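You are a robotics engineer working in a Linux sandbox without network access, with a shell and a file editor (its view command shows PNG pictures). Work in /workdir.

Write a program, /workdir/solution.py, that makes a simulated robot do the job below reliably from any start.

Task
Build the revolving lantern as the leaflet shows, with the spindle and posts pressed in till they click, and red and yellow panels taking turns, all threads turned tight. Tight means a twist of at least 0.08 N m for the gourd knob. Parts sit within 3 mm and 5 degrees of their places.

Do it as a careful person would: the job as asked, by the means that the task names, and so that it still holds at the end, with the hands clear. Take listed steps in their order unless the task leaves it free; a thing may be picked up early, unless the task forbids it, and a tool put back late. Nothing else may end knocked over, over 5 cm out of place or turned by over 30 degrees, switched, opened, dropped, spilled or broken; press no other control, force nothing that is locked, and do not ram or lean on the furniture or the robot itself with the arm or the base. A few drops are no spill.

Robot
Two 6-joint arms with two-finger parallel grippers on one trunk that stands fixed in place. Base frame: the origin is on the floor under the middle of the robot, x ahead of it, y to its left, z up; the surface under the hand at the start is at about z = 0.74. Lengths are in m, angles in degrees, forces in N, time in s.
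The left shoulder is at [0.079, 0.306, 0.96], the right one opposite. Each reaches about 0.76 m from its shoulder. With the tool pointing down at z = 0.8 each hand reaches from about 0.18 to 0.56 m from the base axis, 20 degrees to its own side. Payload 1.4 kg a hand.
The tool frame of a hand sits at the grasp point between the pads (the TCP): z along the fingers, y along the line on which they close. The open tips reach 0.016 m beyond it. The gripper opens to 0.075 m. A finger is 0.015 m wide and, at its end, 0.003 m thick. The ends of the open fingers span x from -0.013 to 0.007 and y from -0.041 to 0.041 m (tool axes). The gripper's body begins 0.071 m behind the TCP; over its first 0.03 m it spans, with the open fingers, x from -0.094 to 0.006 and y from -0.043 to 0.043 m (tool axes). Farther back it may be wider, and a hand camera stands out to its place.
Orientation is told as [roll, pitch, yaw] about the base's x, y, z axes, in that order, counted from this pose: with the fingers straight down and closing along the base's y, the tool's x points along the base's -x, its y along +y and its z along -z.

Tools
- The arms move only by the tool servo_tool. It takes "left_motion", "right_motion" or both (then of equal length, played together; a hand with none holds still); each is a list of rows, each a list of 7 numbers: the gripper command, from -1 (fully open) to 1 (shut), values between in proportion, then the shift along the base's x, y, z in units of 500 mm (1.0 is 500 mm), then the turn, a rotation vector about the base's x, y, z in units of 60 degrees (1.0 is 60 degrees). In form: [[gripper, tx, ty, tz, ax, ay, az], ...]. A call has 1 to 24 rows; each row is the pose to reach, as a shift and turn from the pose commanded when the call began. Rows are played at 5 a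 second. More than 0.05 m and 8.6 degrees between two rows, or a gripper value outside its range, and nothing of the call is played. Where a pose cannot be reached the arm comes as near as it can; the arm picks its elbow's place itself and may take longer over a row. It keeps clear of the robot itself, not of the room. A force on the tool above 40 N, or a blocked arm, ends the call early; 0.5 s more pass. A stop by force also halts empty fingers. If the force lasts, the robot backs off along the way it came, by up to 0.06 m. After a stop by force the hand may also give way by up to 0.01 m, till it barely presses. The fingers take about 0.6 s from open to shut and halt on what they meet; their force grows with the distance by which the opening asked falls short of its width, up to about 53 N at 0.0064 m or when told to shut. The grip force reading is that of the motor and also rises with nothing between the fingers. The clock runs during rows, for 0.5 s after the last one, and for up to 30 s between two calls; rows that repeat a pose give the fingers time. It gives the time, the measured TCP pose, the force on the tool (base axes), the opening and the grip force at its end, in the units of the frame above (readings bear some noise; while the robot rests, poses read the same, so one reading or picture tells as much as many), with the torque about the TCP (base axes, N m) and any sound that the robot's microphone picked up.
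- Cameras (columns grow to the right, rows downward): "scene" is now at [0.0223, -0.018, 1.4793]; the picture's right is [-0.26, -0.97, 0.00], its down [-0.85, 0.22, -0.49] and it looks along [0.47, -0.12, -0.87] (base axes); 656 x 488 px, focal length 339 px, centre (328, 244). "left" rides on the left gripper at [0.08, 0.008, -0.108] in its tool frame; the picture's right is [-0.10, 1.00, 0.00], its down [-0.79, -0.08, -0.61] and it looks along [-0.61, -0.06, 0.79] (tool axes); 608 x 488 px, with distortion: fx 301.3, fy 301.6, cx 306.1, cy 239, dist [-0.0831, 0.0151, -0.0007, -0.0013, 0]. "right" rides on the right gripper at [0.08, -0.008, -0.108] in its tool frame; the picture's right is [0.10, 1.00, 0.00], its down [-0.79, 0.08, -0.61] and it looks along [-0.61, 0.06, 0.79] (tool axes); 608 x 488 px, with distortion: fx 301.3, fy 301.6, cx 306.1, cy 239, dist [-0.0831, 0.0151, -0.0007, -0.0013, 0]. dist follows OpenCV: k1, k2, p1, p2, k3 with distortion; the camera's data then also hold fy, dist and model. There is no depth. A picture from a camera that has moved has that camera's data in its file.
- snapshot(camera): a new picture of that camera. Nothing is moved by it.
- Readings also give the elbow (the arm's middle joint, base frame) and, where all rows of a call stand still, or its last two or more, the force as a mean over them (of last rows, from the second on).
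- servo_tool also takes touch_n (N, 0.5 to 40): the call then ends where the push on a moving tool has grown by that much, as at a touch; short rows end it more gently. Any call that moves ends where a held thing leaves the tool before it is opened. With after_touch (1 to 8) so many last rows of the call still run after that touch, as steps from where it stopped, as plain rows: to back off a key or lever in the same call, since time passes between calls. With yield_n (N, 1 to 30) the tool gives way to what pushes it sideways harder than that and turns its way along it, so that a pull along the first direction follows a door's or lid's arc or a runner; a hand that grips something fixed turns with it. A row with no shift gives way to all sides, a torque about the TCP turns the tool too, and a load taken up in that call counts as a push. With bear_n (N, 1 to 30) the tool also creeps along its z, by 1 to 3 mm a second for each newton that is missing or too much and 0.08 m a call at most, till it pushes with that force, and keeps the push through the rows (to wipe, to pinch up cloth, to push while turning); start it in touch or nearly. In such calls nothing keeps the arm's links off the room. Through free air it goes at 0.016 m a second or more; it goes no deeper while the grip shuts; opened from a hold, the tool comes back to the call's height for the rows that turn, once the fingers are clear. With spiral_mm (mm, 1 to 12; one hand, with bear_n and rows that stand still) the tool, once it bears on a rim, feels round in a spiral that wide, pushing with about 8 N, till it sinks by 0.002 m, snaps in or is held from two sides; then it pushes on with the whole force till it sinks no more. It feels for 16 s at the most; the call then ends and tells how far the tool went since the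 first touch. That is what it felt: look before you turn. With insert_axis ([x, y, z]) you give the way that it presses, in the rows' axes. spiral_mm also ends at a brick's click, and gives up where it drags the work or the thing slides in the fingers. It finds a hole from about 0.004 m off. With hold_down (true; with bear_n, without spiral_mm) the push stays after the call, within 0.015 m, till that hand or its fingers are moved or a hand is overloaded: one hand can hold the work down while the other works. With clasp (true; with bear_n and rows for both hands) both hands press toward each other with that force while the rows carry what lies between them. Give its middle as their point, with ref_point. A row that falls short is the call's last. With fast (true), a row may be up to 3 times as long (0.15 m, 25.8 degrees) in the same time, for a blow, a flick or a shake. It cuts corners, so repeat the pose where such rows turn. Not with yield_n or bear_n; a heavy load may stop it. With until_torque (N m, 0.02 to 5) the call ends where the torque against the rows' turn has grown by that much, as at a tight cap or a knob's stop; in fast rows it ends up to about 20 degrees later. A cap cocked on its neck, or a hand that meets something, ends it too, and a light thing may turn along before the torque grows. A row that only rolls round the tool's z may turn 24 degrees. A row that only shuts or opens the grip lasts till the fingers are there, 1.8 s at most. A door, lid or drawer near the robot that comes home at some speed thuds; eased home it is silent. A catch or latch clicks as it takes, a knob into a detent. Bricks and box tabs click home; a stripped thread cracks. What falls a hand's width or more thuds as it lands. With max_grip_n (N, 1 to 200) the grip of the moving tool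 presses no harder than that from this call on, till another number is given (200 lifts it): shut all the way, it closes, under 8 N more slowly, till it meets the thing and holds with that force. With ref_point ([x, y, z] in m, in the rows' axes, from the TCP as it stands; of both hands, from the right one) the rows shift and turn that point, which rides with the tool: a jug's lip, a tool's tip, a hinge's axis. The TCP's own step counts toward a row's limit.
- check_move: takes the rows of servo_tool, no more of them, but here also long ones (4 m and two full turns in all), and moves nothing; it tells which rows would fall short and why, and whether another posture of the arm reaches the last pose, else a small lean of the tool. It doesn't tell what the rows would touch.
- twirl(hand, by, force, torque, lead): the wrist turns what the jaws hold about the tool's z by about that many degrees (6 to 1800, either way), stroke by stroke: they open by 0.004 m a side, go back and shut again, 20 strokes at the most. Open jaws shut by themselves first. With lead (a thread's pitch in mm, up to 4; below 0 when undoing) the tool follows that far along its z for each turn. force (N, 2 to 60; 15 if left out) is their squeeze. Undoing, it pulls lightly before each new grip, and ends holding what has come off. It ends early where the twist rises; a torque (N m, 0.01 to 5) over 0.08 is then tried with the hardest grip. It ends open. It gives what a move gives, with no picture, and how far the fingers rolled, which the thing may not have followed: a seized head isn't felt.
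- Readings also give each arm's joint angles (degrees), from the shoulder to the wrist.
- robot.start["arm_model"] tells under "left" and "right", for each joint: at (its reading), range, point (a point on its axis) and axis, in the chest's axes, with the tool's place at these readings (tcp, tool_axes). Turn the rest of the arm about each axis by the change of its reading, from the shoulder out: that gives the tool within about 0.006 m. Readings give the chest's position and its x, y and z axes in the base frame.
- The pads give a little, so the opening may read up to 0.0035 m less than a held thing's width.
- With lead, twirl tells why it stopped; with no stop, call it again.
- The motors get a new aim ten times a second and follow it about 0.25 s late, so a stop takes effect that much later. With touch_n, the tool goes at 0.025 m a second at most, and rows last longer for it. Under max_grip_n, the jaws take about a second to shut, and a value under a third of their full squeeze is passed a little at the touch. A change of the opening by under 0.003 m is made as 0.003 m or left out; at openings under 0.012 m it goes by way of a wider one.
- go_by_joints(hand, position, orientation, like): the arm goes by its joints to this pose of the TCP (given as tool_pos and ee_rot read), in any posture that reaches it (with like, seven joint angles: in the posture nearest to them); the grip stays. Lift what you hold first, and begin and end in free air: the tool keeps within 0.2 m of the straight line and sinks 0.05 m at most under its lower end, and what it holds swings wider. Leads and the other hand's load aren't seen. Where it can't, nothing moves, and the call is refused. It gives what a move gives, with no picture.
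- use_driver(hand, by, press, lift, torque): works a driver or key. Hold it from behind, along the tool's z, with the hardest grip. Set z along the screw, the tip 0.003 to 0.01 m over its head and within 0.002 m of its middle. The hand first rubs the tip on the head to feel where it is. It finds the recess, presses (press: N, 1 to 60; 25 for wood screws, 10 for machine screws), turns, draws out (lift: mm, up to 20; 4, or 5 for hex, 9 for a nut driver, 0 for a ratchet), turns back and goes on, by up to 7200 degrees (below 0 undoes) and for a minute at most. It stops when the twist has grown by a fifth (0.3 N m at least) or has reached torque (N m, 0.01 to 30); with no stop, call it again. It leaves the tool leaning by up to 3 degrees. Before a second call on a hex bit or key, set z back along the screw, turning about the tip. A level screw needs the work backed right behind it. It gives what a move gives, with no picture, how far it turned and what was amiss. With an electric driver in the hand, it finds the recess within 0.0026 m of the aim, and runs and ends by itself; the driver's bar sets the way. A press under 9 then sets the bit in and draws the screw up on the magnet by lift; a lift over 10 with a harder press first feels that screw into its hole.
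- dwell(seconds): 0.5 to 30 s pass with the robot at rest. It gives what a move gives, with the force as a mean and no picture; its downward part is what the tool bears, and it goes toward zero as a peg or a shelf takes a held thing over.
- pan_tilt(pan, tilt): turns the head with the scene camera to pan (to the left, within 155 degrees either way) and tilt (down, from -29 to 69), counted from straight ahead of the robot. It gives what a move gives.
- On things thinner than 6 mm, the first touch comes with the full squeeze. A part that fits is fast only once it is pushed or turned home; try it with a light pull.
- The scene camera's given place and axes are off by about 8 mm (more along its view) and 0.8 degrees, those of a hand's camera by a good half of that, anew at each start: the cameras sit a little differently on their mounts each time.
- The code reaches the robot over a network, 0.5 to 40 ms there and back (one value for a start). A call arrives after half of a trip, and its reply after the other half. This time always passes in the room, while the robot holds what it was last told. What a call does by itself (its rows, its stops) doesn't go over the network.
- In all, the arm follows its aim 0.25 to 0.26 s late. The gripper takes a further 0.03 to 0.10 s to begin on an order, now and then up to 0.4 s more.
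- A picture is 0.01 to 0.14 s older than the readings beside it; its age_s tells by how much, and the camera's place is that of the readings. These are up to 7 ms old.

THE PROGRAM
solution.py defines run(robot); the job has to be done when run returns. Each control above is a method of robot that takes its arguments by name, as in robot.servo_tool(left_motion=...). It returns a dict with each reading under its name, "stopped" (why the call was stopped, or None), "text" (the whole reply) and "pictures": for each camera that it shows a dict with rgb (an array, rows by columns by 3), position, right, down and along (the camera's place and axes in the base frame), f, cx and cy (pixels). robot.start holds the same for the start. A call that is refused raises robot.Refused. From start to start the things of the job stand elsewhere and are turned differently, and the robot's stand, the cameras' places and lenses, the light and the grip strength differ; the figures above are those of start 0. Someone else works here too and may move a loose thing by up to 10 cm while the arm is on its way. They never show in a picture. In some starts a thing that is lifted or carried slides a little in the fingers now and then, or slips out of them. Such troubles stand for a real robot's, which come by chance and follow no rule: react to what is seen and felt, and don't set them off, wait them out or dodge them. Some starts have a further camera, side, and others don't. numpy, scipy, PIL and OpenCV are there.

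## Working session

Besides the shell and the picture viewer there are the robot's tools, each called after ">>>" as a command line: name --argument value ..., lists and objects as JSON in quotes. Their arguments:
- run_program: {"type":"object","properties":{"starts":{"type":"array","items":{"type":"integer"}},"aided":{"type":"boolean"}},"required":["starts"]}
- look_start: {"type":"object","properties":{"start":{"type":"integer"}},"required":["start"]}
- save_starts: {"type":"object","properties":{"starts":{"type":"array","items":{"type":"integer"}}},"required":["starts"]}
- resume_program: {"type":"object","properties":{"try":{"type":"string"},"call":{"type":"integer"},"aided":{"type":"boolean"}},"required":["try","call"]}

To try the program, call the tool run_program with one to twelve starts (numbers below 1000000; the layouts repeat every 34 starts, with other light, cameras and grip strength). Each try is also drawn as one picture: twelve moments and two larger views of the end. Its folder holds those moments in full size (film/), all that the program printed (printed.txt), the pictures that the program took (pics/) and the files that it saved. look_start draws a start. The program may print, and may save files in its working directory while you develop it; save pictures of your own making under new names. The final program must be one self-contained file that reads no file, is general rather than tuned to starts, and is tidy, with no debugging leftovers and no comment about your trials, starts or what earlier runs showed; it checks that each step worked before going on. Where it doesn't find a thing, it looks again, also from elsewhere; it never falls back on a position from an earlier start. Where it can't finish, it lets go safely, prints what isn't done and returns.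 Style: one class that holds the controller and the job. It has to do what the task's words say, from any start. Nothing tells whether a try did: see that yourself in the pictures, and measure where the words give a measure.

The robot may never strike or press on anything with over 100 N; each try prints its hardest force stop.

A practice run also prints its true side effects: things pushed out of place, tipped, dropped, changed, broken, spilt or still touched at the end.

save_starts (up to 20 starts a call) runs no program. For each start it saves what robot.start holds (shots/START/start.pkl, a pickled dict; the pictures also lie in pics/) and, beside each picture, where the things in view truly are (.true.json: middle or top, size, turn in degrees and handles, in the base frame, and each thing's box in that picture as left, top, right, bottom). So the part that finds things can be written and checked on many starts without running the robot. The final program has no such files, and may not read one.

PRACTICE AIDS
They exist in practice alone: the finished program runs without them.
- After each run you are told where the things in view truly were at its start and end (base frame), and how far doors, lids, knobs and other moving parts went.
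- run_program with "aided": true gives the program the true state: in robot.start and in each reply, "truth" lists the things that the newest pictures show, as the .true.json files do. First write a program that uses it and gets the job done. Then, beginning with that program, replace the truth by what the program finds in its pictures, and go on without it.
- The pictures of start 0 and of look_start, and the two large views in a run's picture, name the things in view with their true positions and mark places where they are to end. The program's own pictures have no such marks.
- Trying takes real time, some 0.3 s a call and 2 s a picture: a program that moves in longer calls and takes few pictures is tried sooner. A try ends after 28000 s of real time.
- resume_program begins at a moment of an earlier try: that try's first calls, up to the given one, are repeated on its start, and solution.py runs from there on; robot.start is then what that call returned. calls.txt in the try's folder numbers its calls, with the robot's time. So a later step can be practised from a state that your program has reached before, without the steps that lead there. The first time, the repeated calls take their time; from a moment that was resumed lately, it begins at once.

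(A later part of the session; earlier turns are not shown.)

>>> run_program --starts '[373,367,261,374,375,376,377,378,379,380,381,382]'

```text
start 373: the program ran to its end; ended at 708 s after 609 calls; force stops 0; side effects: none; picture: runs/032_start373/film.png
truly, at the start (base frame, m): lantern base middle [0.377, 0.011, 0.756], turned -96.0 degrees; candle ring middle [0.38, -0.399, 0.756], turned 63.0 degrees; paper rotor middle [0.329, -0.242, 0.778], turned -18.0 degrees; red lantern panel middle [0.51, -0.172, 0.81], turned 0.0 degrees; yellow lantern panel middle [0.51, -0.256, 0.81], turned 0.0 degrees; red lantern panel middle [0.51, -0.21, 0.81], turned 0.0 degrees; yellow lantern panel middle [0.51, -0.298, 0.81], turned 0.0 degrees; red lantern panel middle [0.51, -0.336, 0.81], turned 0.0 degrees; yellow lantern panel middle [0.51, -0.378, 0.81], turned 0.0 degrees; lantern crown middle [0.336, 0.315, 0.762], turned -84.0 degrees; lantern spindle middle [0.515, 0.16, 0.806], turned -90.0 degrees; grooved post middle [0.515, 0.4, 0.824], turned -90.0 degrees; grooved post middle [0.515, 0.36, 0.824], turned -90.0 degrees; grooved post middle [0.515, 0.32, 0.824], turned -90.0 degrees; grooved post middle [0.515, 0.28, 0.824], turned -90.0 degrees; grooved post middle [0.515, 0.24, 0.824], turned -90.0 degrees
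truly, at the end (base frame, m): lantern base middle [0.322, -0.042, 0.756], turned -76.0 degrees; paper rotor middle [0.322, -0.041, 0.857], turned 12.0 degrees; red lantern panel middle [0.246, -0.06, 0.835], turned 104.0 degrees; yellow lantern panel middle [0.301, -0.116, 0.835], turned -16.0 degrees; red lantern panel middle [0.344, 0.033, 0.835], turned -16.0 degrees; yellow lantern panel middle [0.268, 0.015, 0.835], turned 44.0 degrees; red lantern panel middle [0.377, -0.098, 0.835], turned 44.0 degrees; yellow lantern panel middle [0.398, -0.023, 0.835], turned 104.0 degrees; lantern crown middle [0.322, -0.042, 0.923], turned -137.0 degrees; lantern spindle middle [0.322, -0.042, 0.822], turned -151.0 degrees; grooved post middle [0.3, 0.046, 0.837], turned -136.0 degrees; grooved post middle [0.387, 0.021, 0.837], turned -75.0 degrees; grooved post middle [0.236, -0.017, 0.837], turned -135.0 degrees; grooved post middle [0.409, -0.067, 0.837], turned -76.0 degrees; grooved post middle [0.257, -0.104, 0.837], turned -76.0 degrees; grooved post middle [0.344, -0.129, 0.837], turned -77.0 degrees
The lantern is built.

start 367: the program ran to its end; ended at 702 s after 616 calls; force stops 0; side effects: none; picture: runs/032_start367/film.png
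truly, at the start (base frame, m): lantern base middle [0.36, -0.05, 0.756], turned -90.0 degrees; candle ring middle [0.326, -0.497, 0.756], turned -90.0 degrees; paper rotor middle [0.272, -0.27, 0.778], turned -100.0 degrees; red lantern panel middle [0.46, -0.222, 0.81], turned 0.0 degrees; yellow lantern panel middle [0.46, -0.306, 0.81], turned 0.0 degrees; red lantern panel middle [0.46, -0.26, 0.81], turned 0.0 degrees; yellow lantern panel middle [0.46, -0.348, 0.81], turned 0.0 degrees; red lantern panel middle [0.46, -0.386, 0.81], turned 0.0 degrees; yellow lantern panel middle [0.46, -0.428, 0.81], turned 0.0 degrees; lantern crown middle [0.307, 0.228, 0.762], turned -95.0 degrees; lantern spindle middle [0.465, 0.11, 0.806], turned -90.0 degrees; grooved post middle [0.465, 0.35, 0.824], turned -90.0 degrees; grooved post middle [0.465, 0.31, 0.824], turned -90.0 degrees; grooved post middle [0.465, 0.27, 0.824], turned -90.0 degrees; grooved post middle [0.465, 0.23, 0.824], turned -90.0 degrees; grooved post middle [0.465, 0.19, 0.824], turned -90.0 degrees
truly, at the end (base frame, m): lantern base middle [0.316, -0.052, 0.756], turned -77.0 degrees; candle ring middle [0.316, -0.052, 0.775], turned 58.0 degrees; paper rotor middle [0.317, -0.053, 0.857], turned -71.0 degrees; red lantern panel middle [0.294, -0.127, 0.835], turned -17.0 degrees; yellow lantern panel middle [0.339, 0.022, 0.835], turned -17.0 degrees; red lantern panel middle [0.263, 0.004, 0.835], turned 43.0 degrees; yellow lantern panel middle [0.241, -0.071, 0.835], turned 103.0 degrees; red lantern panel middle [0.392, -0.035, 0.835], turned 103.0 degrees; yellow lantern panel middle [0.37, -0.109, 0.835], turned 43.0 degrees; lantern crown middle [0.316, -0.052, 0.923], turned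 -137.0 degrees; lantern spindle middle [0.316, -0.052, 0.822], turned -137.0 degrees; grooved post middle [0.296, 0.035, 0.837], turned -136.0 degrees; grooved post middle [0.382, 0.009, 0.837], turned -77.0 degrees; grooved post middle [0.23, -0.026, 0.837], turned -77.0 degrees; grooved post middle [0.402, -0.079, 0.837], turned 162.0 degrees; grooved post middle [0.25, -0.114, 0.837], turned -76.0 degrees
The lantern is built.

start 261: the program ran to its end; ended at 682 s after 583 calls; force stops 0; side effects: none; picture: runs/032_start261/film.png
truly, at the start (base frame, m): lantern base middle [0.36, -0.05, 0.756], turned -90.0 degrees; candle ring middle [0.558, -0.415, 0.756], turned -26.0 degrees; paper rotor middle [0.283, -0.27, 0.778], turned 2.0 degrees; red lantern panel middle [0.46, -0.222, 0.81], turned 0.0 degrees; yellow lantern panel middle [0.46, -0.306, 0.81], turned 0.0 degrees; red lantern panel middle [0.46, -0.26, 0.81], turned 0.0 degrees; yellow lantern panel middle [0.46, -0.348, 0.81], turned 0.0 degrees; red lantern panel middle [0.46, -0.386, 0.81], turned 0.0 degrees; yellow lantern panel middle [0.46, -0.428, 0.81], turned 0.0 degrees; lantern crown middle [0.285, 0.241, 0.762], turned -89.0 degrees; lantern spindle middle [0.465, 0.11, 0.806], turned -90.0 degrees; grooved post middle [0.465, 0.35, 0.824], turned -90.0 degrees; grooved post middle [0.465, 0.31, 0.824], turned -90.0 degrees; grooved post middle [0.465, 0.27, 0.824], turned -90.0 degrees; grooved post middle [0.465, 0.23, 0.824], turned -90.0 degrees; grooved post middle [0.465, 0.19, 0.824], turned -90.0 degrees
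truly, at the end (base frame, m): lantern base middle [0.326, -0.056, 0.756], turned -76.0 degrees; candle ring middle [0.326, -0.055, 0.775], turned -76.0 degrees; paper rotor middle [0.326, -0.056, 0.857], turned 46.0 degrees; red lantern panel middle [0.251, -0.076, 0.835], turned 105.0 degrees; yellow lantern panel middle [0.402, -0.036, 0.835], turned 104.0 degrees; red lantern panel middle [0.381, -0.112, 0.835], turned 44.0 degrees; yellow lantern panel middle [0.272, 0.0, 0.835], turned 44.0 degrees; red lantern panel middle [0.347, 0.019, 0.835], turned -16.0 degrees; yellow lantern panel middle [0.305, -0.131, 0.835], turned -16.0 degrees; lantern crown middle [0.326, -0.056, 0.923], turned -76.0 degrees; grooved post middle [0.304, 0.031, 0.837], turned -136.0 degrees; grooved post middle [0.391, 0.007, 0.837], turned -75.0 degrees; grooved post middle [0.24, -0.032, 0.837], turned -76.0 degrees; grooved post middle [0.413, -0.081, 0.837], turned 103.0 degrees; grooved post middle [0.262, -0.119, 0.837], turned -76.0 degrees; grooved post middle [0.348, -0.143, 0.837], turned 163.0 degrees
The lantern is built.

start 374: the program ran to its end; ended at 602 s after 546 calls; force stops 0; side effects: none; picture: runs/032_start374/film.png
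truly, at the start (base frame, m): lantern base middle [0.41, -0.15, 0.756], turned -90.0 degrees; candle ring middle [0.417, -0.639, 0.756], turned -79.0 degrees; paper rotor middle [0.289, -0.392, 0.778], turned -13.0 degrees; red lantern panel middle [0.51, -0.322, 0.81], turned 0.0 degrees; yellow lantern panel middle [0.51, -0.406, 0.81], turned 0.0 degrees; red lantern panel middle [0.51, -0.36, 0.81], turned 0.0 degrees; yellow lantern panel middle [0.51, -0.448, 0.81], turned 0.0 degrees; red lantern panel middle [0.51, -0.486, 0.81], turned 0.0 degrees; yellow lantern panel middle [0.51, -0.528, 0.81], turned 0.0 degrees; lantern crown middle [0.359, 0.176, 0.762], turned -82.0 degrees; lantern spindle middle [0.515, 0.01, 0.806], turned -90.0 degrees; grooved post middle [0.515, 0.25, 0.824], turned -90.0 degrees; grooved post middle [0.515, 0.21, 0.824], turned -90.0 degrees; grooved post middle [0.515, 0.17, 0.824], turned -90.0 degrees; grooved post middle [0.515, 0.13, 0.824], turned -90.0 degrees; grooved post middle [0.515, 0.09, 0.824], turned -90.0 degrees
truly, at the end (base frame, m): lantern base middle [0.309, -0.063, 0.756], turned -75.0 degrees; candle ring middle [0.309, -0.062, 0.775], turned 165.0 degrees; paper rotor middle [0.31, -0.063, 0.857], turned 46.0 degrees; red lantern panel middle [0.289, -0.138, 0.835], turned -15.0 degrees; yellow lantern panel middle [0.331, 0.013, 0.835], turned -16.0 degrees; red lantern panel middle [0.255, -0.007, 0.835], turned 44.0 degrees; yellow lantern panel middle [0.365, -0.118, 0.835], turned 45.0 degrees; red lantern panel middle [0.385, -0.043, 0.835], turned 104.0 degrees; yellow lantern panel middle [0.234, -0.082, 0.835], turned 104.0 degrees; lantern crown middle [0.309, -0.063, 0.923], turned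 -136.0 degrees; lantern spindle middle [0.309, -0.063, 0.822], turned -61.0 degrees; grooved post middle [0.287, 0.024, 0.837], turned -135.0 degrees; grooved post middle [0.373, 0.0, 0.837], turned -75.0 degrees; grooved post middle [0.222, -0.039, 0.837], turned -15.0 degrees; grooved post middle [0.396, -0.087, 0.837], turned -75.0 degrees; grooved post middle [0.245, -0.126, 0.837], turned -75.0 degrees
Trouble: the panel 3 does not seem to sit right.
Trouble: something holds up the right hand.
Trouble: something holds up the right hand.
Trouble: something holds up the right hand.
Trouble: something holds up the right hand.
Trouble: something holds up the right hand.
Trouble: something holds up the right hand.
Not done: the job has stopped before the knob is screwed tight; the later steps are left, too.

start 375: the program ran to its end; ended at 721 s after 625 calls; force stops 0; side effects: none; picture: runs/032_start375/film.png
truly, at the start (base frame, m): lantern base middle [0.36, -0.05, 0.756], turned -90.0 degrees; candle ring middle [0.401, -0.517, 0.756], turned -86.0 degrees; paper rotor middle [0.321, -0.38, 0.778], turned -80.0 degrees; red lantern panel middle [0.46, -0.222, 0.81], turned 0.0 degrees; yellow lantern panel middle [0.46, -0.306, 0.81], turned 0.0 degrees; red lantern panel middle [0.46, -0.26, 0.81], turned 0.0 degrees; yellow lantern panel middle [0.46, -0.348, 0.81], turned 0.0 degrees; red lantern panel middle [0.46, -0.386, 0.81], turned 0.0 degrees; yellow lantern panel middle [0.46, -0.428, 0.81], turned 0.0 degrees; lantern crown middle [0.291, 0.271, 0.762], turned -100.0 degrees; lantern spindle middle [0.465, 0.11, 0.806], turned -90.0 degrees; grooved post middle [0.465, 0.35, 0.824], turned -90.0 degrees;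 grooved post middle [0.465, 0.31, 0.824], turned -90.0 degrees; grooved post middle [0.465, 0.27, 0.824], turned -90.0 degrees; grooved post middle [0.465, 0.23, 0.824], turned -90.0 degrees; grooved post middle [0.465, 0.19, 0.824], turned -90.0 degrees
truly, at the end (base frame, m): lantern base middle [0.315, -0.058, 0.756], turned -78.0 degrees; candle ring middle [0.315, -0.057, 0.775], turned -32.0 degrees; paper rotor middle [0.315, -0.057, 0.857], turned -22.0 degrees; red lantern panel middle [0.239, -0.075, 0.835], turned 102.0 degrees; yellow lantern panel middle [0.391, -0.041, 0.835], turned 102.0 degrees; red lantern panel middle [0.368, -0.115, 0.835], turned 42.0 degrees; yellow lantern panel middle [0.262, 0.0, 0.835], turned 42.0 degrees; red lantern panel middle [0.338, 0.017, 0.835], turned -17.0 degrees; yellow lantern panel middle [0.291, -0.132, 0.835], turned -18.0 degrees; lantern crown middle [0.314, -0.058, 0.923], turned -138.0 degrees; lantern spindle middle [0.315, -0.058, 0.822], turned -153.0 degrees; grooved post middle [0.295, 0.03, 0.837], turned -137.0 degrees; grooved post middle [0.381, 0.003, 0.837], turned -78.0 degrees; grooved post middle [0.229, -0.031, 0.837], turned -78.0 degrees; grooved post middle [0.4, -0.085, 0.837], turned -77.0 degrees; grooved post middle [0.248, -0.119, 0.837], turned -78.0 degrees
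The lantern is built.

start 376: the program ran to its end; ended at 698 s after 593 calls; force stops 0; side effects: none; picture: runs/032_start376/film.png
truly, at the start (base frame, m): lantern base middle [0.36, -0.05, 0.756], turned -90.0 degrees; candle ring middle [0.241, -0.396, 0.756], turned 41.0 degrees; paper rotor middle [0.227, -0.249, 0.778], turned -80.0 degrees; red lantern panel middle [0.46, -0.222, 0.81], turned 0.0 degrees; yellow lantern panel middle [0.46, -0.306, 0.81], turned 0.0 degrees; red lantern panel middle [0.46, -0.26, 0.81], turned 0.0 degrees; yellow lantern panel middle [0.46, -0.348, 0.81], turned 0.0 degrees; red lantern panel middle [0.46, -0.386, 0.81], turned 0.0 degrees; yellow lantern panel middle [0.46, -0.428, 0.81], turned 0.0 degrees; lantern crown middle [0.273, 0.228, 0.762], turned -97.0 degrees; lantern spindle middle [0.465, 0.11, 0.806], turned -90.0 degrees; grooved post middle [0.465, 0.35, 0.824], turned -90.0 degrees; grooved post middle [0.465, 0.31, 0.824], turned -90.0 degrees; grooved post middle [0.465, 0.27, 0.824], turned -90.0 degrees; grooved post middle [0.465, 0.23, 0.824], turned -90.0 degrees; grooved post middle [0.465, 0.19, 0.824], turned -90.0 degrees
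truly, at the end (base frame, m): lantern base middle [0.316, -0.048, 0.756], turned -78.0 degrees; candle ring middle [0.316, -0.047, 0.775], turned 42.0 degrees; paper rotor middle [0.317, -0.047, 0.857], turned -10.0 degrees; red lantern panel middle [0.292, -0.122, 0.835], turned -18.0 degrees; yellow lantern panel middle [0.34, 0.026, 0.835], turned -18.0 degrees; red lantern panel middle [0.392, -0.031, 0.835], turned 102.0 degrees; yellow lantern panel middle [0.369, -0.105, 0.835], turned 42.0 degrees; red lantern panel middle [0.264, 0.01, 0.835], turned 42.0 degrees; yellow lantern panel middle [0.24, -0.065, 0.835], turned 103.0 degrees; lantern crown middle [0.316, -0.048, 0.923], turned -78.0 degrees; grooved post middle [0.297, 0.04, 0.837], turned -138.0 degrees; grooved post middle [0.383, 0.012, 0.837], turned -78.0 degrees; grooved post middle [0.231, -0.021, 0.837], turned -138.0 degrees; grooved post middle [0.402, -0.075, 0.837], turned -78.0 degrees; grooved post middle [0.25, -0.109, 0.837], turned -78.0 degrees; grooved post middle [0.336, -0.136, 0.837], turned -79.0 degrees
The lantern is built.

start 377: the program ran to its end; ended at 696 s after 596 calls; force stops 0; side effects: none; picture: runs/032_start377/film.png
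truly, at the start (base frame, m): lantern base middle [0.305, -0.063, 0.756], turned -73.0 degrees; candle ring middle [0.4, -0.49, 0.756], turned -37.0 degrees; paper rotor middle [0.338, -0.287, 0.778], turned -79.0 degrees; red lantern panel middle [0.46, -0.222, 0.81], turned 0.0 degrees; yellow lantern panel middle [0.46, -0.306, 0.81], turned 0.0 degrees; red lantern panel middle [0.46, -0.26, 0.81], turned 0.0 degrees; yellow lantern panel middle [0.46, -0.348, 0.81], turned 0.0 degrees; red lantern panel middle [0.46, -0.386, 0.81], turned 0.0 degrees; yellow lantern panel middle [0.46, -0.428, 0.81], turned 0.0 degrees; lantern crown middle [0.251, 0.258, 0.762], turned -90.0 degrees; lantern spindle middle [0.465, 0.11, 0.806], turned -90.0 degrees; grooved post middle [0.465, 0.35, 0.824], turned -90.0 degrees; grooved post middle [0.465, 0.31, 0.824], turned -90.0 degrees; grooved post middle [0.465, 0.27, 0.824], turned -90.0 degrees; grooved post middle [0.465, 0.23, 0.824], turned -90.0 degrees; grooved post middle [0.465, 0.19, 0.824], turned -90.0 degrees
truly, at the end (base frame, m): lantern base middle [0.309, -0.042, 0.756], turned -75.0 degrees; candle ring middle [0.31, -0.042, 0.775], turned 165.0 degrees; paper rotor middle [0.31, -0.042, 0.857], turned -95.0 degrees; red lantern panel middle [0.254, 0.014, 0.835], turned 45.0 degrees; yellow lantern panel middle [0.329, 0.034, 0.835], turned -15.0 degrees; red lantern panel middle [0.29, -0.117, 0.835], turned -15.0 degrees; yellow lantern panel middle [0.365, -0.096, 0.835], turned 45.0 degrees; red lantern panel middle [0.385, -0.021, 0.835], turned 105.0 degrees; yellow lantern panel middle [0.234, -0.062, 0.835], turned 105.0 degrees; lantern crown middle [0.309, -0.042, 0.923], turned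 -75.0 degrees; grooved post middle [0.286, 0.045, 0.837], turned -135.0 degrees; grooved post middle [0.373, 0.022, 0.837], turned -75.0 degrees; grooved post middle [0.222, -0.018, 0.837], turned -134.0 degrees; grooved post middle [0.396, -0.065, 0.837], turned -75.0 degrees; grooved post middle [0.246, -0.105, 0.837], turned -75.0 degrees; grooved post middle [0.333, -0.128, 0.837], turned -75.0 degrees
The lantern is built.

start 378: the program ran to its end; ended at 682 s after 581 calls; force stops 0; side effects: none; picture: runs/032_start378/film.png
truly, at the start (base frame, m): lantern base middle [0.428, -0.115, 0.756], turned -172.0 degrees; candle ring middle [0.411, -0.57, 0.756], turned -163.0 degrees; paper rotor middle [0.331, -0.438, 0.778], turned -105.0 degrees; red lantern panel middle [0.46, -0.272, 0.81], turned 0.0 degrees; yellow lantern panel middle [0.46, -0.356, 0.81], turned 0.0 degrees; red lantern panel middle [0.46, -0.31, 0.81], turned 0.0 degrees; yellow lantern panel middle [0.46, -0.398, 0.81], turned 0.0 degrees; red lantern panel middle [0.46, -0.436, 0.81], turned 0.0 degrees; yellow lantern panel middle [0.46, -0.478, 0.81], turned 0.0 degrees; lantern crown middle [0.291, 0.229, 0.762], turned -92.0 degrees; lantern spindle middle [0.465, 0.06, 0.806], turned -90.0 degrees; grooved post middle [0.465, 0.3, 0.824], turned -90.0 degrees; grooved post middle [0.465, 0.26, 0.824], turned -90.0 degrees; grooved post middle [0.465, 0.22, 0.824], turned -90.0 degrees; grooved post middle [0.465, 0.18, 0.824], turned -90.0 degrees; grooved post middle [0.465, 0.14, 0.824], turned -90.0 degrees
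truly, at the end (base frame, m): lantern base middle [0.32, -0.058, 0.756], turned 163.0 degrees; paper rotor middle [0.32, -0.057, 0.857], turned 13.0 degrees; red lantern panel middle [0.298, -0.132, 0.835], turned -17.0 degrees; yellow lantern panel middle [0.343, 0.017, 0.835], turned -17.0 degrees; red lantern panel middle [0.268, -0.001, 0.835], turned 43.0 degrees; yellow lantern panel middle [0.373, -0.115, 0.835], turned 43.0 degrees; red lantern panel middle [0.396, -0.04, 0.835], turned 103.0 degrees; yellow lantern panel middle [0.244, -0.076, 0.835], turned 103.0 degrees; lantern crown middle [0.32, -0.058, 0.923], turned -77.0 degrees; lantern spindle middle [0.32, -0.058, 0.822], turned -137.0 degrees; grooved post middle [0.3, 0.03, 0.837], turned -137.0 degrees; grooved post middle [0.386, 0.003, 0.837], turned -77.0 degrees; grooved post middle [0.234, -0.031, 0.837], turned -137.0 degrees; grooved post middle [0.406, -0.084, 0.837], turned -78.0 degrees; grooved post middle [0.254, -0.119, 0.837], turned -77.0 degrees; grooved post middle [0.34, -0.146, 0.837], turned -138.0 degrees
The lantern is built.

start 379: the program ran to its end; ended at 697 s after 601 calls; force stops 0; side effects: none; picture: runs/032_start379/film.png
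truly, at the start (base frame, m): lantern base middle [0.36, -0.05, 0.756], turned -90.0 degrees; candle ring middle [0.35, -0.508, 0.756], turned 12.0 degrees; paper rotor middle [0.349, -0.254, 0.778], turned 176.0 degrees; red lantern panel middle [0.46, -0.222, 0.81], turned 0.0 degrees; yellow lantern panel middle [0.46, -0.306, 0.81], turned 0.0 degrees; red lantern panel middle [0.46, -0.26, 0.81], turned 0.0 degrees; yellow lantern panel middle [0.46, -0.348, 0.81], turned 0.0 degrees; red lantern panel middle [0.46, -0.386, 0.81], turned 0.0 degrees; yellow lantern panel middle [0.46, -0.428, 0.81], turned 0.0 degrees; lantern crown middle [0.275, 0.251, 0.762], turned -101.0 degrees; lantern spindle middle [0.465, 0.11, 0.806], turned -90.0 degrees; grooved post middle [0.465, 0.35, 0.824], turned -90.0 degrees; grooved post middle [0.465, 0.31, 0.824], turned -90.0 degrees; grooved post middle [0.465, 0.27, 0.824], turned -90.0 degrees; grooved post middle [0.465, 0.23, 0.824], turned -90.0 degrees; grooved post middle [0.465, 0.19, 0.824], turned -90.0 degrees
truly, at the end (base frame, m): lantern base middle [0.319, -0.052, 0.756], turned -78.0 degrees; candle ring middle [0.32, -0.051, 0.775], turned 42.0 degrees; paper rotor middle [0.319, -0.052, 0.857], turned -155.0 degrees; red lantern panel middle [0.295, -0.126, 0.835], turned -18.0 degrees; yellow lantern panel middle [0.343, 0.023, 0.835], turned -18.0 degrees; red lantern panel middle [0.267, 0.006, 0.835], turned 42.0 degrees; yellow lantern panel middle [0.372, -0.11, 0.835], turned 42.0 degrees; red lantern panel middle [0.395, -0.035, 0.835], turned 102.0 degrees; yellow lantern panel middle [0.243, -0.069, 0.835], turned 102.0 degrees; lantern crown middle [0.319, -0.052, 0.923], turned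 -78.0 degrees; grooved post middle [0.3, 0.036, 0.837], turned -138.0 degrees; grooved post middle [0.386, 0.008, 0.837], turned -78.0 degrees; grooved post middle [0.233, -0.024, 0.837], turned -78.0 degrees; grooved post middle [0.404, -0.08, 0.837], turned -78.0 degrees; grooved post middle [0.252, -0.112, 0.837], turned -79.0 degrees; grooved post middle [0.338, -0.14, 0.837], turned -78.0 degrees
Trouble: the knob is not where it was.
The lantern is built.

start 380: the program ran to its end; ended at 689 s after 586 calls; force stops 0; side effects: none; picture: runs/032_start380/film.png
truly, at the start (base frame, m): lantern base middle [0.39, -0.083, 0.756], turned 169.0 degrees; candle ring middle [0.33, -0.444, 0.756], turned 7.0 degrees; paper rotor middle [0.328, -0.294, 0.778], turned -66.0 degrees; red lantern panel middle [0.46, -0.272, 0.81], turned 0.0 degrees; yellow lantern panel middle [0.46, -0.356, 0.81], turned 0.0 degrees; red lantern panel middle [0.46, -0.31, 0.81], turned 0.0 degrees; yellow lantern panel middle [0.46, -0.398, 0.81], turned 0.0 degrees; red lantern panel middle [0.46, -0.436, 0.81], turned 0.0 degrees; yellow lantern panel middle [0.46, -0.478, 0.81], turned 0.0 degrees; lantern crown middle [0.284, 0.184, 0.762], turned -90.0 degrees; lantern spindle middle [0.465, 0.06, 0.806], turned -90.0 degrees; grooved post middle [0.465, 0.3, 0.824], turned -90.0 degrees; grooved post middle [0.465, 0.26, 0.824], turned -90.0 degrees; grooved post middle [0.465, 0.22, 0.824], turned -90.0 degrees; grooved post middle [0.465, 0.18, 0.824], turned -90.0 degrees; grooved post middle [0.465, 0.14, 0.824], turned -90.0 degrees
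truly, at the end (base frame, m): lantern base middle [0.314, -0.066, 0.756], turned 162.0 degrees; candle ring middle [0.314, -0.066, 0.775], turned -153.0 degrees; paper rotor middle [0.314, -0.066, 0.857], turned -24.0 degrees; red lantern panel middle [0.29, -0.14, 0.835], turned -18.0 degrees; yellow lantern panel middle [0.338, 0.008, 0.835], turned -17.0 degrees; red lantern panel middle [0.262, -0.008, 0.835], turned 42.0 degrees; yellow lantern panel middle [0.366, -0.123, 0.835], turned 42.0 degrees; red lantern panel middle [0.39, -0.049, 0.835], turned 102.0 degrees; yellow lantern panel middle [0.237, -0.082, 0.835], turned 102.0 degrees; lantern crown middle [0.314, -0.066, 0.923], turned -139.0 degrees; lantern spindle middle [0.314, -0.066, 0.822], turned -152.0 degrees; grooved post middle [0.295, 0.022, 0.837], turned -137.0 degrees; grooved post middle [0.381, -0.006, 0.837], turned -77.0 degrees; grooved post middle [0.228, -0.038, 0.837], turned -138.0 degrees; grooved post middle [0.399, -0.094, 0.837], turned -79.0 degrees; grooved post middle [0.247, -0.126, 0.837], turned -78.0 degrees
The lantern is built.

start 381: the program ran to its end; ended at 708 s after 607 calls; force stops 0; side effects: none; picture: runs/032_start381/film.png
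truly, at the start (base frame, m): lantern base middle [0.36, -0.05, 0.756], turned -90.0 degrees; candle ring middle [0.406, -0.528, 0.756], turned -129.0 degrees; paper rotor middle [0.247, -0.25, 0.778], turned -92.0 degrees; red lantern panel middle [0.46, -0.222, 0.81], turned 0.0 degrees; yellow lantern panel middle [0.46, -0.306, 0.81], turned 0.0 degrees; red lantern panel middle [0.46, -0.26, 0.81], turned 0.0 degrees; yellow lantern panel middle [0.46, -0.348, 0.81], turned 0.0 degrees; red lantern panel middle [0.46, -0.386, 0.81], turned 0.0 degrees; yellow lantern panel middle [0.46, -0.428, 0.81], turned 0.0 degrees; lantern crown middle [0.26, 0.246, 0.762], turned -93.0 degrees; lantern spindle middle [0.465, 0.11, 0.806], turned -90.0 degrees; grooved post middle [0.465, 0.35, 0.824], turned -90.0 degrees; grooved post middle [0.465, 0.31, 0.824], turned -90.0 degrees; grooved post middle [0.465, 0.27, 0.824], turned -90.0 degrees; grooved post middle [0.465, 0.23, 0.824], turned -90.0 degrees; grooved post middle [0.465, 0.19, 0.824], turned -90.0 degrees
truly, at the end (base frame, m): lantern base middle [0.316, -0.052, 0.756], turned -77.0 degrees; candle ring middle [0.317, -0.051, 0.775], turned -77.0 degrees; paper rotor middle [0.316, -0.052, 0.857], turned -35.0 degrees; red lantern panel middle [0.241, -0.07, 0.835], turned 104.0 degrees; yellow lantern panel middle [0.392, -0.033, 0.835], turned 103.0 degrees; red lantern panel middle [0.37, -0.109, 0.835], turned 43.0 degrees; yellow lantern panel middle [0.263, 0.005, 0.835], turned 43.0 degrees; red lantern panel middle [0.338, 0.023, 0.835], turned -17.0 degrees; yellow lantern panel middle [0.294, -0.127, 0.835], turned -16.0 degrees; lantern crown middle [0.316, -0.052, 0.923], turned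 -77.0 degrees; lantern spindle middle [0.316, -0.052, 0.822], turned -152.0 degrees; grooved post middle [0.295, 0.036, 0.837], turned -136.0 degrees; grooved post middle [0.382, 0.01, 0.837], turned -76.0 degrees; grooved post middle [0.23, -0.026, 0.837], turned -76.0 degrees; grooved post middle [0.403, -0.078, 0.837], turned -77.0 degrees; grooved post middle [0.251, -0.114, 0.837], turned -76.0 degrees
Trouble: the panel 4 does not seem to sit right.
Trouble: the knob is not where it was.
The lantern is built.

start 382: the program ran to its end; ended at 586 s after 554 calls; force stops 5, the hardest at 61 N; side effects: none; picture: runs/032_start382/film.png
truly, at the start (base frame, m): lantern base middle [0.36, -0.05, 0.756], turned -90.0 degrees; candle ring middle [0.259, -0.486, 0.756], turned -79.0 degrees; paper rotor middle [0.322, -0.267, 0.778], turned 71.0 degrees; red lantern panel middle [0.46, -0.222, 0.81], turned 0.0 degrees; yellow lantern panel middle [0.46, -0.306, 0.81], turned 0.0 degrees; red lantern panel middle [0.46, -0.26, 0.81], turned 0.0 degrees; yellow lantern panel middle [0.46, -0.348, 0.81], turned 0.0 degrees; red lantern panel middle [0.46, -0.386, 0.81], turned 0.0 degrees; yellow lantern panel middle [0.46, -0.428, 0.81], turned 0.0 degrees; lantern crown middle [0.263, 0.235, 0.762], turned -87.0 degrees; lantern spindle middle [0.465, 0.11, 0.806], turned -90.0 degrees; grooved post middle [0.465, 0.35, 0.824], turned -90.0 degrees; grooved post middle [0.465, 0.31, 0.824], turned -90.0 degrees; grooved post middle [0.465, 0.27, 0.824], turned -90.0 degrees; grooved post middle [0.465, 0.23, 0.824], turned -90.0 degrees; grooved post middle [0.465, 0.19, 0.824], turned -90.0 degrees
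truly, at the end (base frame, m): lantern base middle [0.33, 0.175, 0.84], turned -9.0 degrees; paper rotor middle [0.361, 0.271, 0.83], turned 162.0 degrees; red lantern panel middle [0.289, 0.267, 0.794], turned -27.0 degrees; yellow lantern panel middle [0.353, 0.246, 0.755], turned -18.0 degrees; red lantern panel middle [0.364, 0.278, 0.908], turned -18.0 degrees; yellow lantern panel middle [0.425, 0.248, 0.87], turned -27.0 degrees; red lantern panel middle [0.419, 0.231, 0.793], turned 171.0 degrees; yellow lantern panel middle [0.291, 0.274, 0.871], turned 171.0 degrees; lantern crown middle [0.324, 0.44, 0.762], turned -90.0 degrees; lantern spindle middle [0.35, 0.237, 0.834], turned 157.0 degrees; grooved post middle [0.31, 0.259, 0.755], turned 153.0 degrees; grooved post middle [0.396, 0.231, 0.755], turned -9.0 degrees; grooved post middle [0.269, 0.28, 0.833], turned 153.0 degrees; grooved post middle [0.441, 0.224, 0.833], turned -9.0 degrees; grooved post middle [0.314, 0.272, 0.911], turned -9.0 degrees; grooved post middle [0.4, 0.245, 0.911], turned 162.0 degrees
Trouble: the crown does not go in.
Trouble: the left hand was stopped on its way.
Trouble: the left hand was stopped on its way.
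Trouble: the left hand was stopped on its way.
Trouble: the left hand was stopped on its way.
Trouble: the left hand was stopped on its way.
Trouble: the left hand was stopped on its way.
Trouble: the left hand was stopped on its way.
Not done: the job has stopped before the crown is fitted; the later steps are left, too.
```

```bash
cd /workdir; wc -l src/*.py; grep -n "TROUBLE\|SLID" runs/032_start374/log.txt | cut -c1-200; echo; grep -B25 -A6 -m2 "holds up" runs/032_start374/log.txt | cut -c1-200
```

```text
   111 src/a_head.py
   455 src/c_vision.py
   137 src/d_parts.py
   313 src/e_arm.py
  1031 src/f_job.py
  2047 total
51:SLID spindle [-0.36  0.   -0.46  0.   -0.49  0.  ]
425:SLID panel 1 [-0.68  0.   -0.52  0.    0.39  0.  ]
495:TROUBLE the panel 3 does not seem to sit right ['mount']
515:SLID panel 6 [4.83 0.   6.98 0.   0.   0.  ]
599:TROUBLE something holds up the right hand ['screw_knob', 'start_knob', 'stand_knob', 'relocate', 'take', 'settle', 'move', 'learn_sag']
614:TROUBLE something holds up the right hand ['screw_knob', 'start_knob', 'stand_knob', 'relocate', 'take', 'settle', 'move', 'learn_sag']
628:TROUBLE something holds up the right hand ['screw_knob', 'start_knob', 'stand_knob', 'relocate', 'take', 'settle', 'move', 'learn_sag']
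643:TROUBLE something holds up the right hand ['screw_knob', 'start_knob', 'stand_knob', 'relocate', 'take', 'settle', 'move', 'learn_sag']
659:TROUBLE something holds up the right hand ['screw_knob', 'start_knob', 'stand_knob', 'relocate', 'take', 'settle', 'move', 'learn_sag']
673:TROUBLE something holds up the right hand ['screw_knob', 'start_knob', 'stand_knob', 'relocate', 'take', 'settle', 'move', 'learn_sag']

  #471 t509.7  l 1rows g0 d[-0.7 -0.4 -0.5] r[0.2 0.1 0. ] -> [310.7 -60.  950.7] F[-1.3, 0.6, -1.7] M[-0.02, 0.01, 0.0] w28.8  
  #472 t510.4  l 1rows g0 d[-0.4  0.6 -2.3] r[ 0.2  0.1 -0.1] -> [310.4 -60.3 949.9] F[1.1, -2.0, -0.4] M[0.0, -0.01, -0.02] w28.8  
  #473 t511.1  l 1rows g0 d[-0.2  0.8 -1.6] r[ 0.3  0.2 -0.1] -> [310.5 -58.8 949. ] F[3.6, -3.4, 0.3] M[0.07, 0.04, 0.03] w28.8  
  #474 t512.5  l 4rows g0 d[ -0.3  -0.6 -13.9] r[-0.1 -0.   0.1] -> [310.5 -59.3 935.9] F[1.5, -1.1, 1.1] M[0.07, 0.01, 0.03] w28.8  
rel crown [ 0.33  0.27  7.05 -0.01 -0.02 -0.12] seen 0.76
  #475 t513.4  l 2rows g0 d[ -0.1  -0.2 -10. ] r[-0.  0.  0.] -> [309.6 -60.3 929.2] F[0.5, -0.4, 1.9] M[0.12, 0.14, 0.02] w28.8  
rel crown [-0.24 -0.86  0.35 -0.08 -0.09 -0.22] seen 0.76
  #476 t514.4  l 1rows g56 d[0. 0. 0.] r[0. 0. 0.] -> [310.3 -61.9 927.1] F[0.2, 1.1, 0.4] M[0.0, -0.01, 0.03] w55.8  
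  #477 t515.3  l 2rows g56 d[ 0.6 -1.5 47.3] r[-0.4 -0.1 -0.2] -> [310.5 -62.7 970.7] F[-0.6, -0.1, -1.7] M[-0.06, -0.07, 0.02] w55.8  
LOOK #479 left 0.57s tool[ 0.11  0.13 -0.09 -0.02 -0.05  0.02]  all 0.74 base:0.61/254(0.3) crown:0.75/1701(1.0) postrack:0.98/170(0.9) panelrack:0.91/68(0.1)
released crown [ 0.17 -0.45  0.83  0.07  0.08 -0.27] seen 0.75
=== MARK crown call 479 t 515.3
  #480 t519.9  l 17rows g56 d[-100.9  579.7   31. ] r[  3.6  12.8 104.7] -> [ 212.3  515.1 1002.8] F[0.2, 0.7, 0.0] M[0.01, -0.05, 0.02] w55.8  
  #481 t523.1  r 12rows g75 d[ 113.6 -201.9 -151.2] r[ -1.9  16.5 -85.2] -> [ 370.1 -479.1  895.7] F[0.5, 0.8, 0.1] M[0.03, 0.04, 0.01] w75.0  
LOOK #482 right 0.14s tool[ 0.47  0.07 -0.04 -0.    0.05  0.  ]  all 0.78 panelrack:0.95/258(2.4) knob:0.37/103(2.6)
FIND knob True 1.4s seen 0.96/99 [ 375.14 -541.9   754.    -41.39   82.93   41.39]
PLAN knob 1 0.0s cost 4.4 right [ 385.04 -528.74  762.82  -16.65   33.36   51.24] [ 240.   -534.17  759.75  -34.4   -34.4   -85.15]
  #483 t528.0  r 14rows g48 d[  1.1 -64.8 -86.7] r[-15.6  68.7  69.7] -> [ 371.9 -544.8  807.4] F[-4.5, 1.0, 1.4] M[0.0, -0.05, -0.04] w48.0  
LOOK #484 right 0.15s tool[ 0.29 -0.21  0.19  0.    0.01  0.03]  all 0.92 panelrack:0.89/61(2.0) knob:0.95/59(1.1)
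  #485 t528.9  r 1rows g48 d[ 0.2  1.5 -6. ] r[-0.1  0.3  0.4] -> [ 372.1 -544.1  802.2] F[-1.6, 0.0, 0.9] M[0.0, -0.01, -0.02] w48.0  
  #486 t529.9  r 2rows g48 d[ -0.2   0.4 -31.5] r[-0.1  0.1  0.2] -> [ 370.3 -543.9  777.8] F[1.2, -1.0, 3.6] M[0.24, -0.33, 0.08] w47.7  
LOOK #487 right 0.15s tool[ 0.43 -0.07 -0.72  0.07 -0.03  0.07]  all 0.84 panelrack:0.82/83(1.1) knob:0.87/69(0.6)
  #488 t530.8  r 1rows g48 d[ 1.3 -0.3 -9.6] r[ 0.3 -0.2 -0.2] -> [ 370.9 -543.7  777.5] F[-4.8, 1.9, 8.5] M[0.55, -0.84, 0.43] w47.7  
  #489 t531.5  r 1rows g48 d[ 0.8 -0.3 -8.6] r[ 0.2 -0.6 -0.2] -> [ 370.3 -545.   777.4] F[-6.3, 2.4, 11.0] M[0.74, -1.19, 0.54] w47.4  
  #490 t532.3  r 1rows g48 d[-2.8 -1.5 25.8] r[-0.5  1.3 -0.2] -> [ 368.5 -544.9  780.4] F[1.0, 1.3, -0.1] M[0.03, 0.03, 0.0] w48.0  
TROUBLE something holds up the right hand ['screw_knob', 'start_knob', 'stand_knob', 'relocate', 'take', 'settle', 'move', 'learn_sag']
=== MARK trouble call 490 t 532.3
  #491 t533.2  r 2rows g48 d[-1.7  0.4 38. ] r[ 0.1  0.5 -0.1] -> [ 369.1 -544.5  812.8] F[0.6, -0.2, -1.0] M[-0.04, 0.0, 0.0] w48.0  
  #492 t536.6  r 13rows g75 d[  0.8 -10.2  92.3] r[  9.  -53.2 -77.8] -> [ 369.  -553.9  904.2] F[0.3, 0.1, -0.7] M[0.01, 0.0, 0.0] w75.0  
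LOOK #493 right 0.14s tool[ 0.17  0.07  0.13  0.02  0.04 -0.02]  all 0.96 panelrack:0.96/226(1.6) knob:0.95/59(0.8)
FIND knob True 1.4s seen 0.93/67 [ 375.44 -542.05  754.    -41.67   82.83   41.67]
PLAN knob 1 0.0s cost 4.3 right [ 385.26 -528.83  762.82  -16.76   33.32   51.59] [ 240.   -534.17  759.75  -34.4   -34.4   -85.15]
  #494 t541.4  r 13rows g48 d[  2.2   9.9 -97.7] r[-10.3  51.7  77.8] -> [ 371.1 -543.9  811.2] F[-0.5, -0.3, -0.2] M[0.02, -0.03, -0.03] w48.0  
LOOK #495 right 0.14s tool[ 0.09 -0.24  0.12  0.01  0.    0.02]  all 0.88 panelrack:0.80/60(1.7) knob:0.97/58(1.1)
  #496 t542.3  r 1rows g48 d[ 0.   1.1 -8. ] r[0.  0.4 0.3] -> [ 371.7 -542.9  804. ] F[0.0, 0.5, -0.5] M[-0.08, -0.02, -0.05] w48.0  
  #497 t543.0  r 1rows g48 d[-0.3 -0.2 -2.2] r[-0.   0.1  0. ] -> [ 371.6 -543.6  802.5] F[-1.5, -0.3, -0.2] M[-0.01, 0.01, -0.01] w48.0  
  #498 t544.0  r 2rows g48 d[ -0.2   0.2 -31.9] r[-0.1  0.   0. ] -> [ 372.5 -544.6  781.2] F[-3.6, 1.0, 6.6] M[0.52, -0.66, 0.3] w47.7  
LOOK #499 right 0.17s tool[ 0.3   0.09 -0.62  0.04 -0.03  0.03]  all 0.88 panelrack:0.79/78(1.1) knob:0.97/69(1.1)
  #500 t544.9  r 1rows g48 d[ -0.4  -0.3 -12.4] r[ 0.1  0.2 -0.3] -> [ 372.9 -545.2  782.7] F[-7.1, 3.6, 12.8] M[0.81, -1.13, 0.58] w47.4  
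  #501 t545.7  r 1rows g48 d[ 2.2 -1.1 27.1] r[-1.   0.3  0. ] -> [ 371.9 -544.9  786.9] F[-0.6, 1.1, 0.2] M[0.03, 0.01, 0.02] w48.0  
TROUBLE something holds up the right hand ['screw_knob', 'start_knob', 'stand_knob', 'relocate', 'take', 'settle', 'move', 'learn_sag']
=== MARK trouble call 501 t 545.7
  #502 t549.1  r 13rows g75 d[ 41.7  65.9 104.7] r[ 11.6 -48.9 -76.3] -> [ 414.8 -478.7  884. ] F[0.0, 0.1, 0.4] M[0.0, 0.01, -0.03] w75.0  
LOOK #503 right 0.15s tool[ 0.06 -0.01  0.27  0.02  0.04 -0.01]  all 0.95 panelrack:0.94/261(1.0) knob:0.98/52(0.5)
FIND knob True 1.4s seen 0.98/56 [ 375.18 -541.9   754.    -41.34   82.94   41.34]
PLAN knob 1 0.0s cost 4.5 right [ 385.09 -528.75  762.82  -16.63   33.36   51.18] [ 240.   -534.17  759.75  -34.4   -34.4   -85.15]
  #504 t553.8  r 13rows g48 d[-43.3 -65.2 -78.7] r[-10.9  47.2  76.1] -> [ 371.8 -544.9  810.6] F[-0.3, -0.8, -0.7] M[0.02, -0.01, 0.0] w48.0  
```

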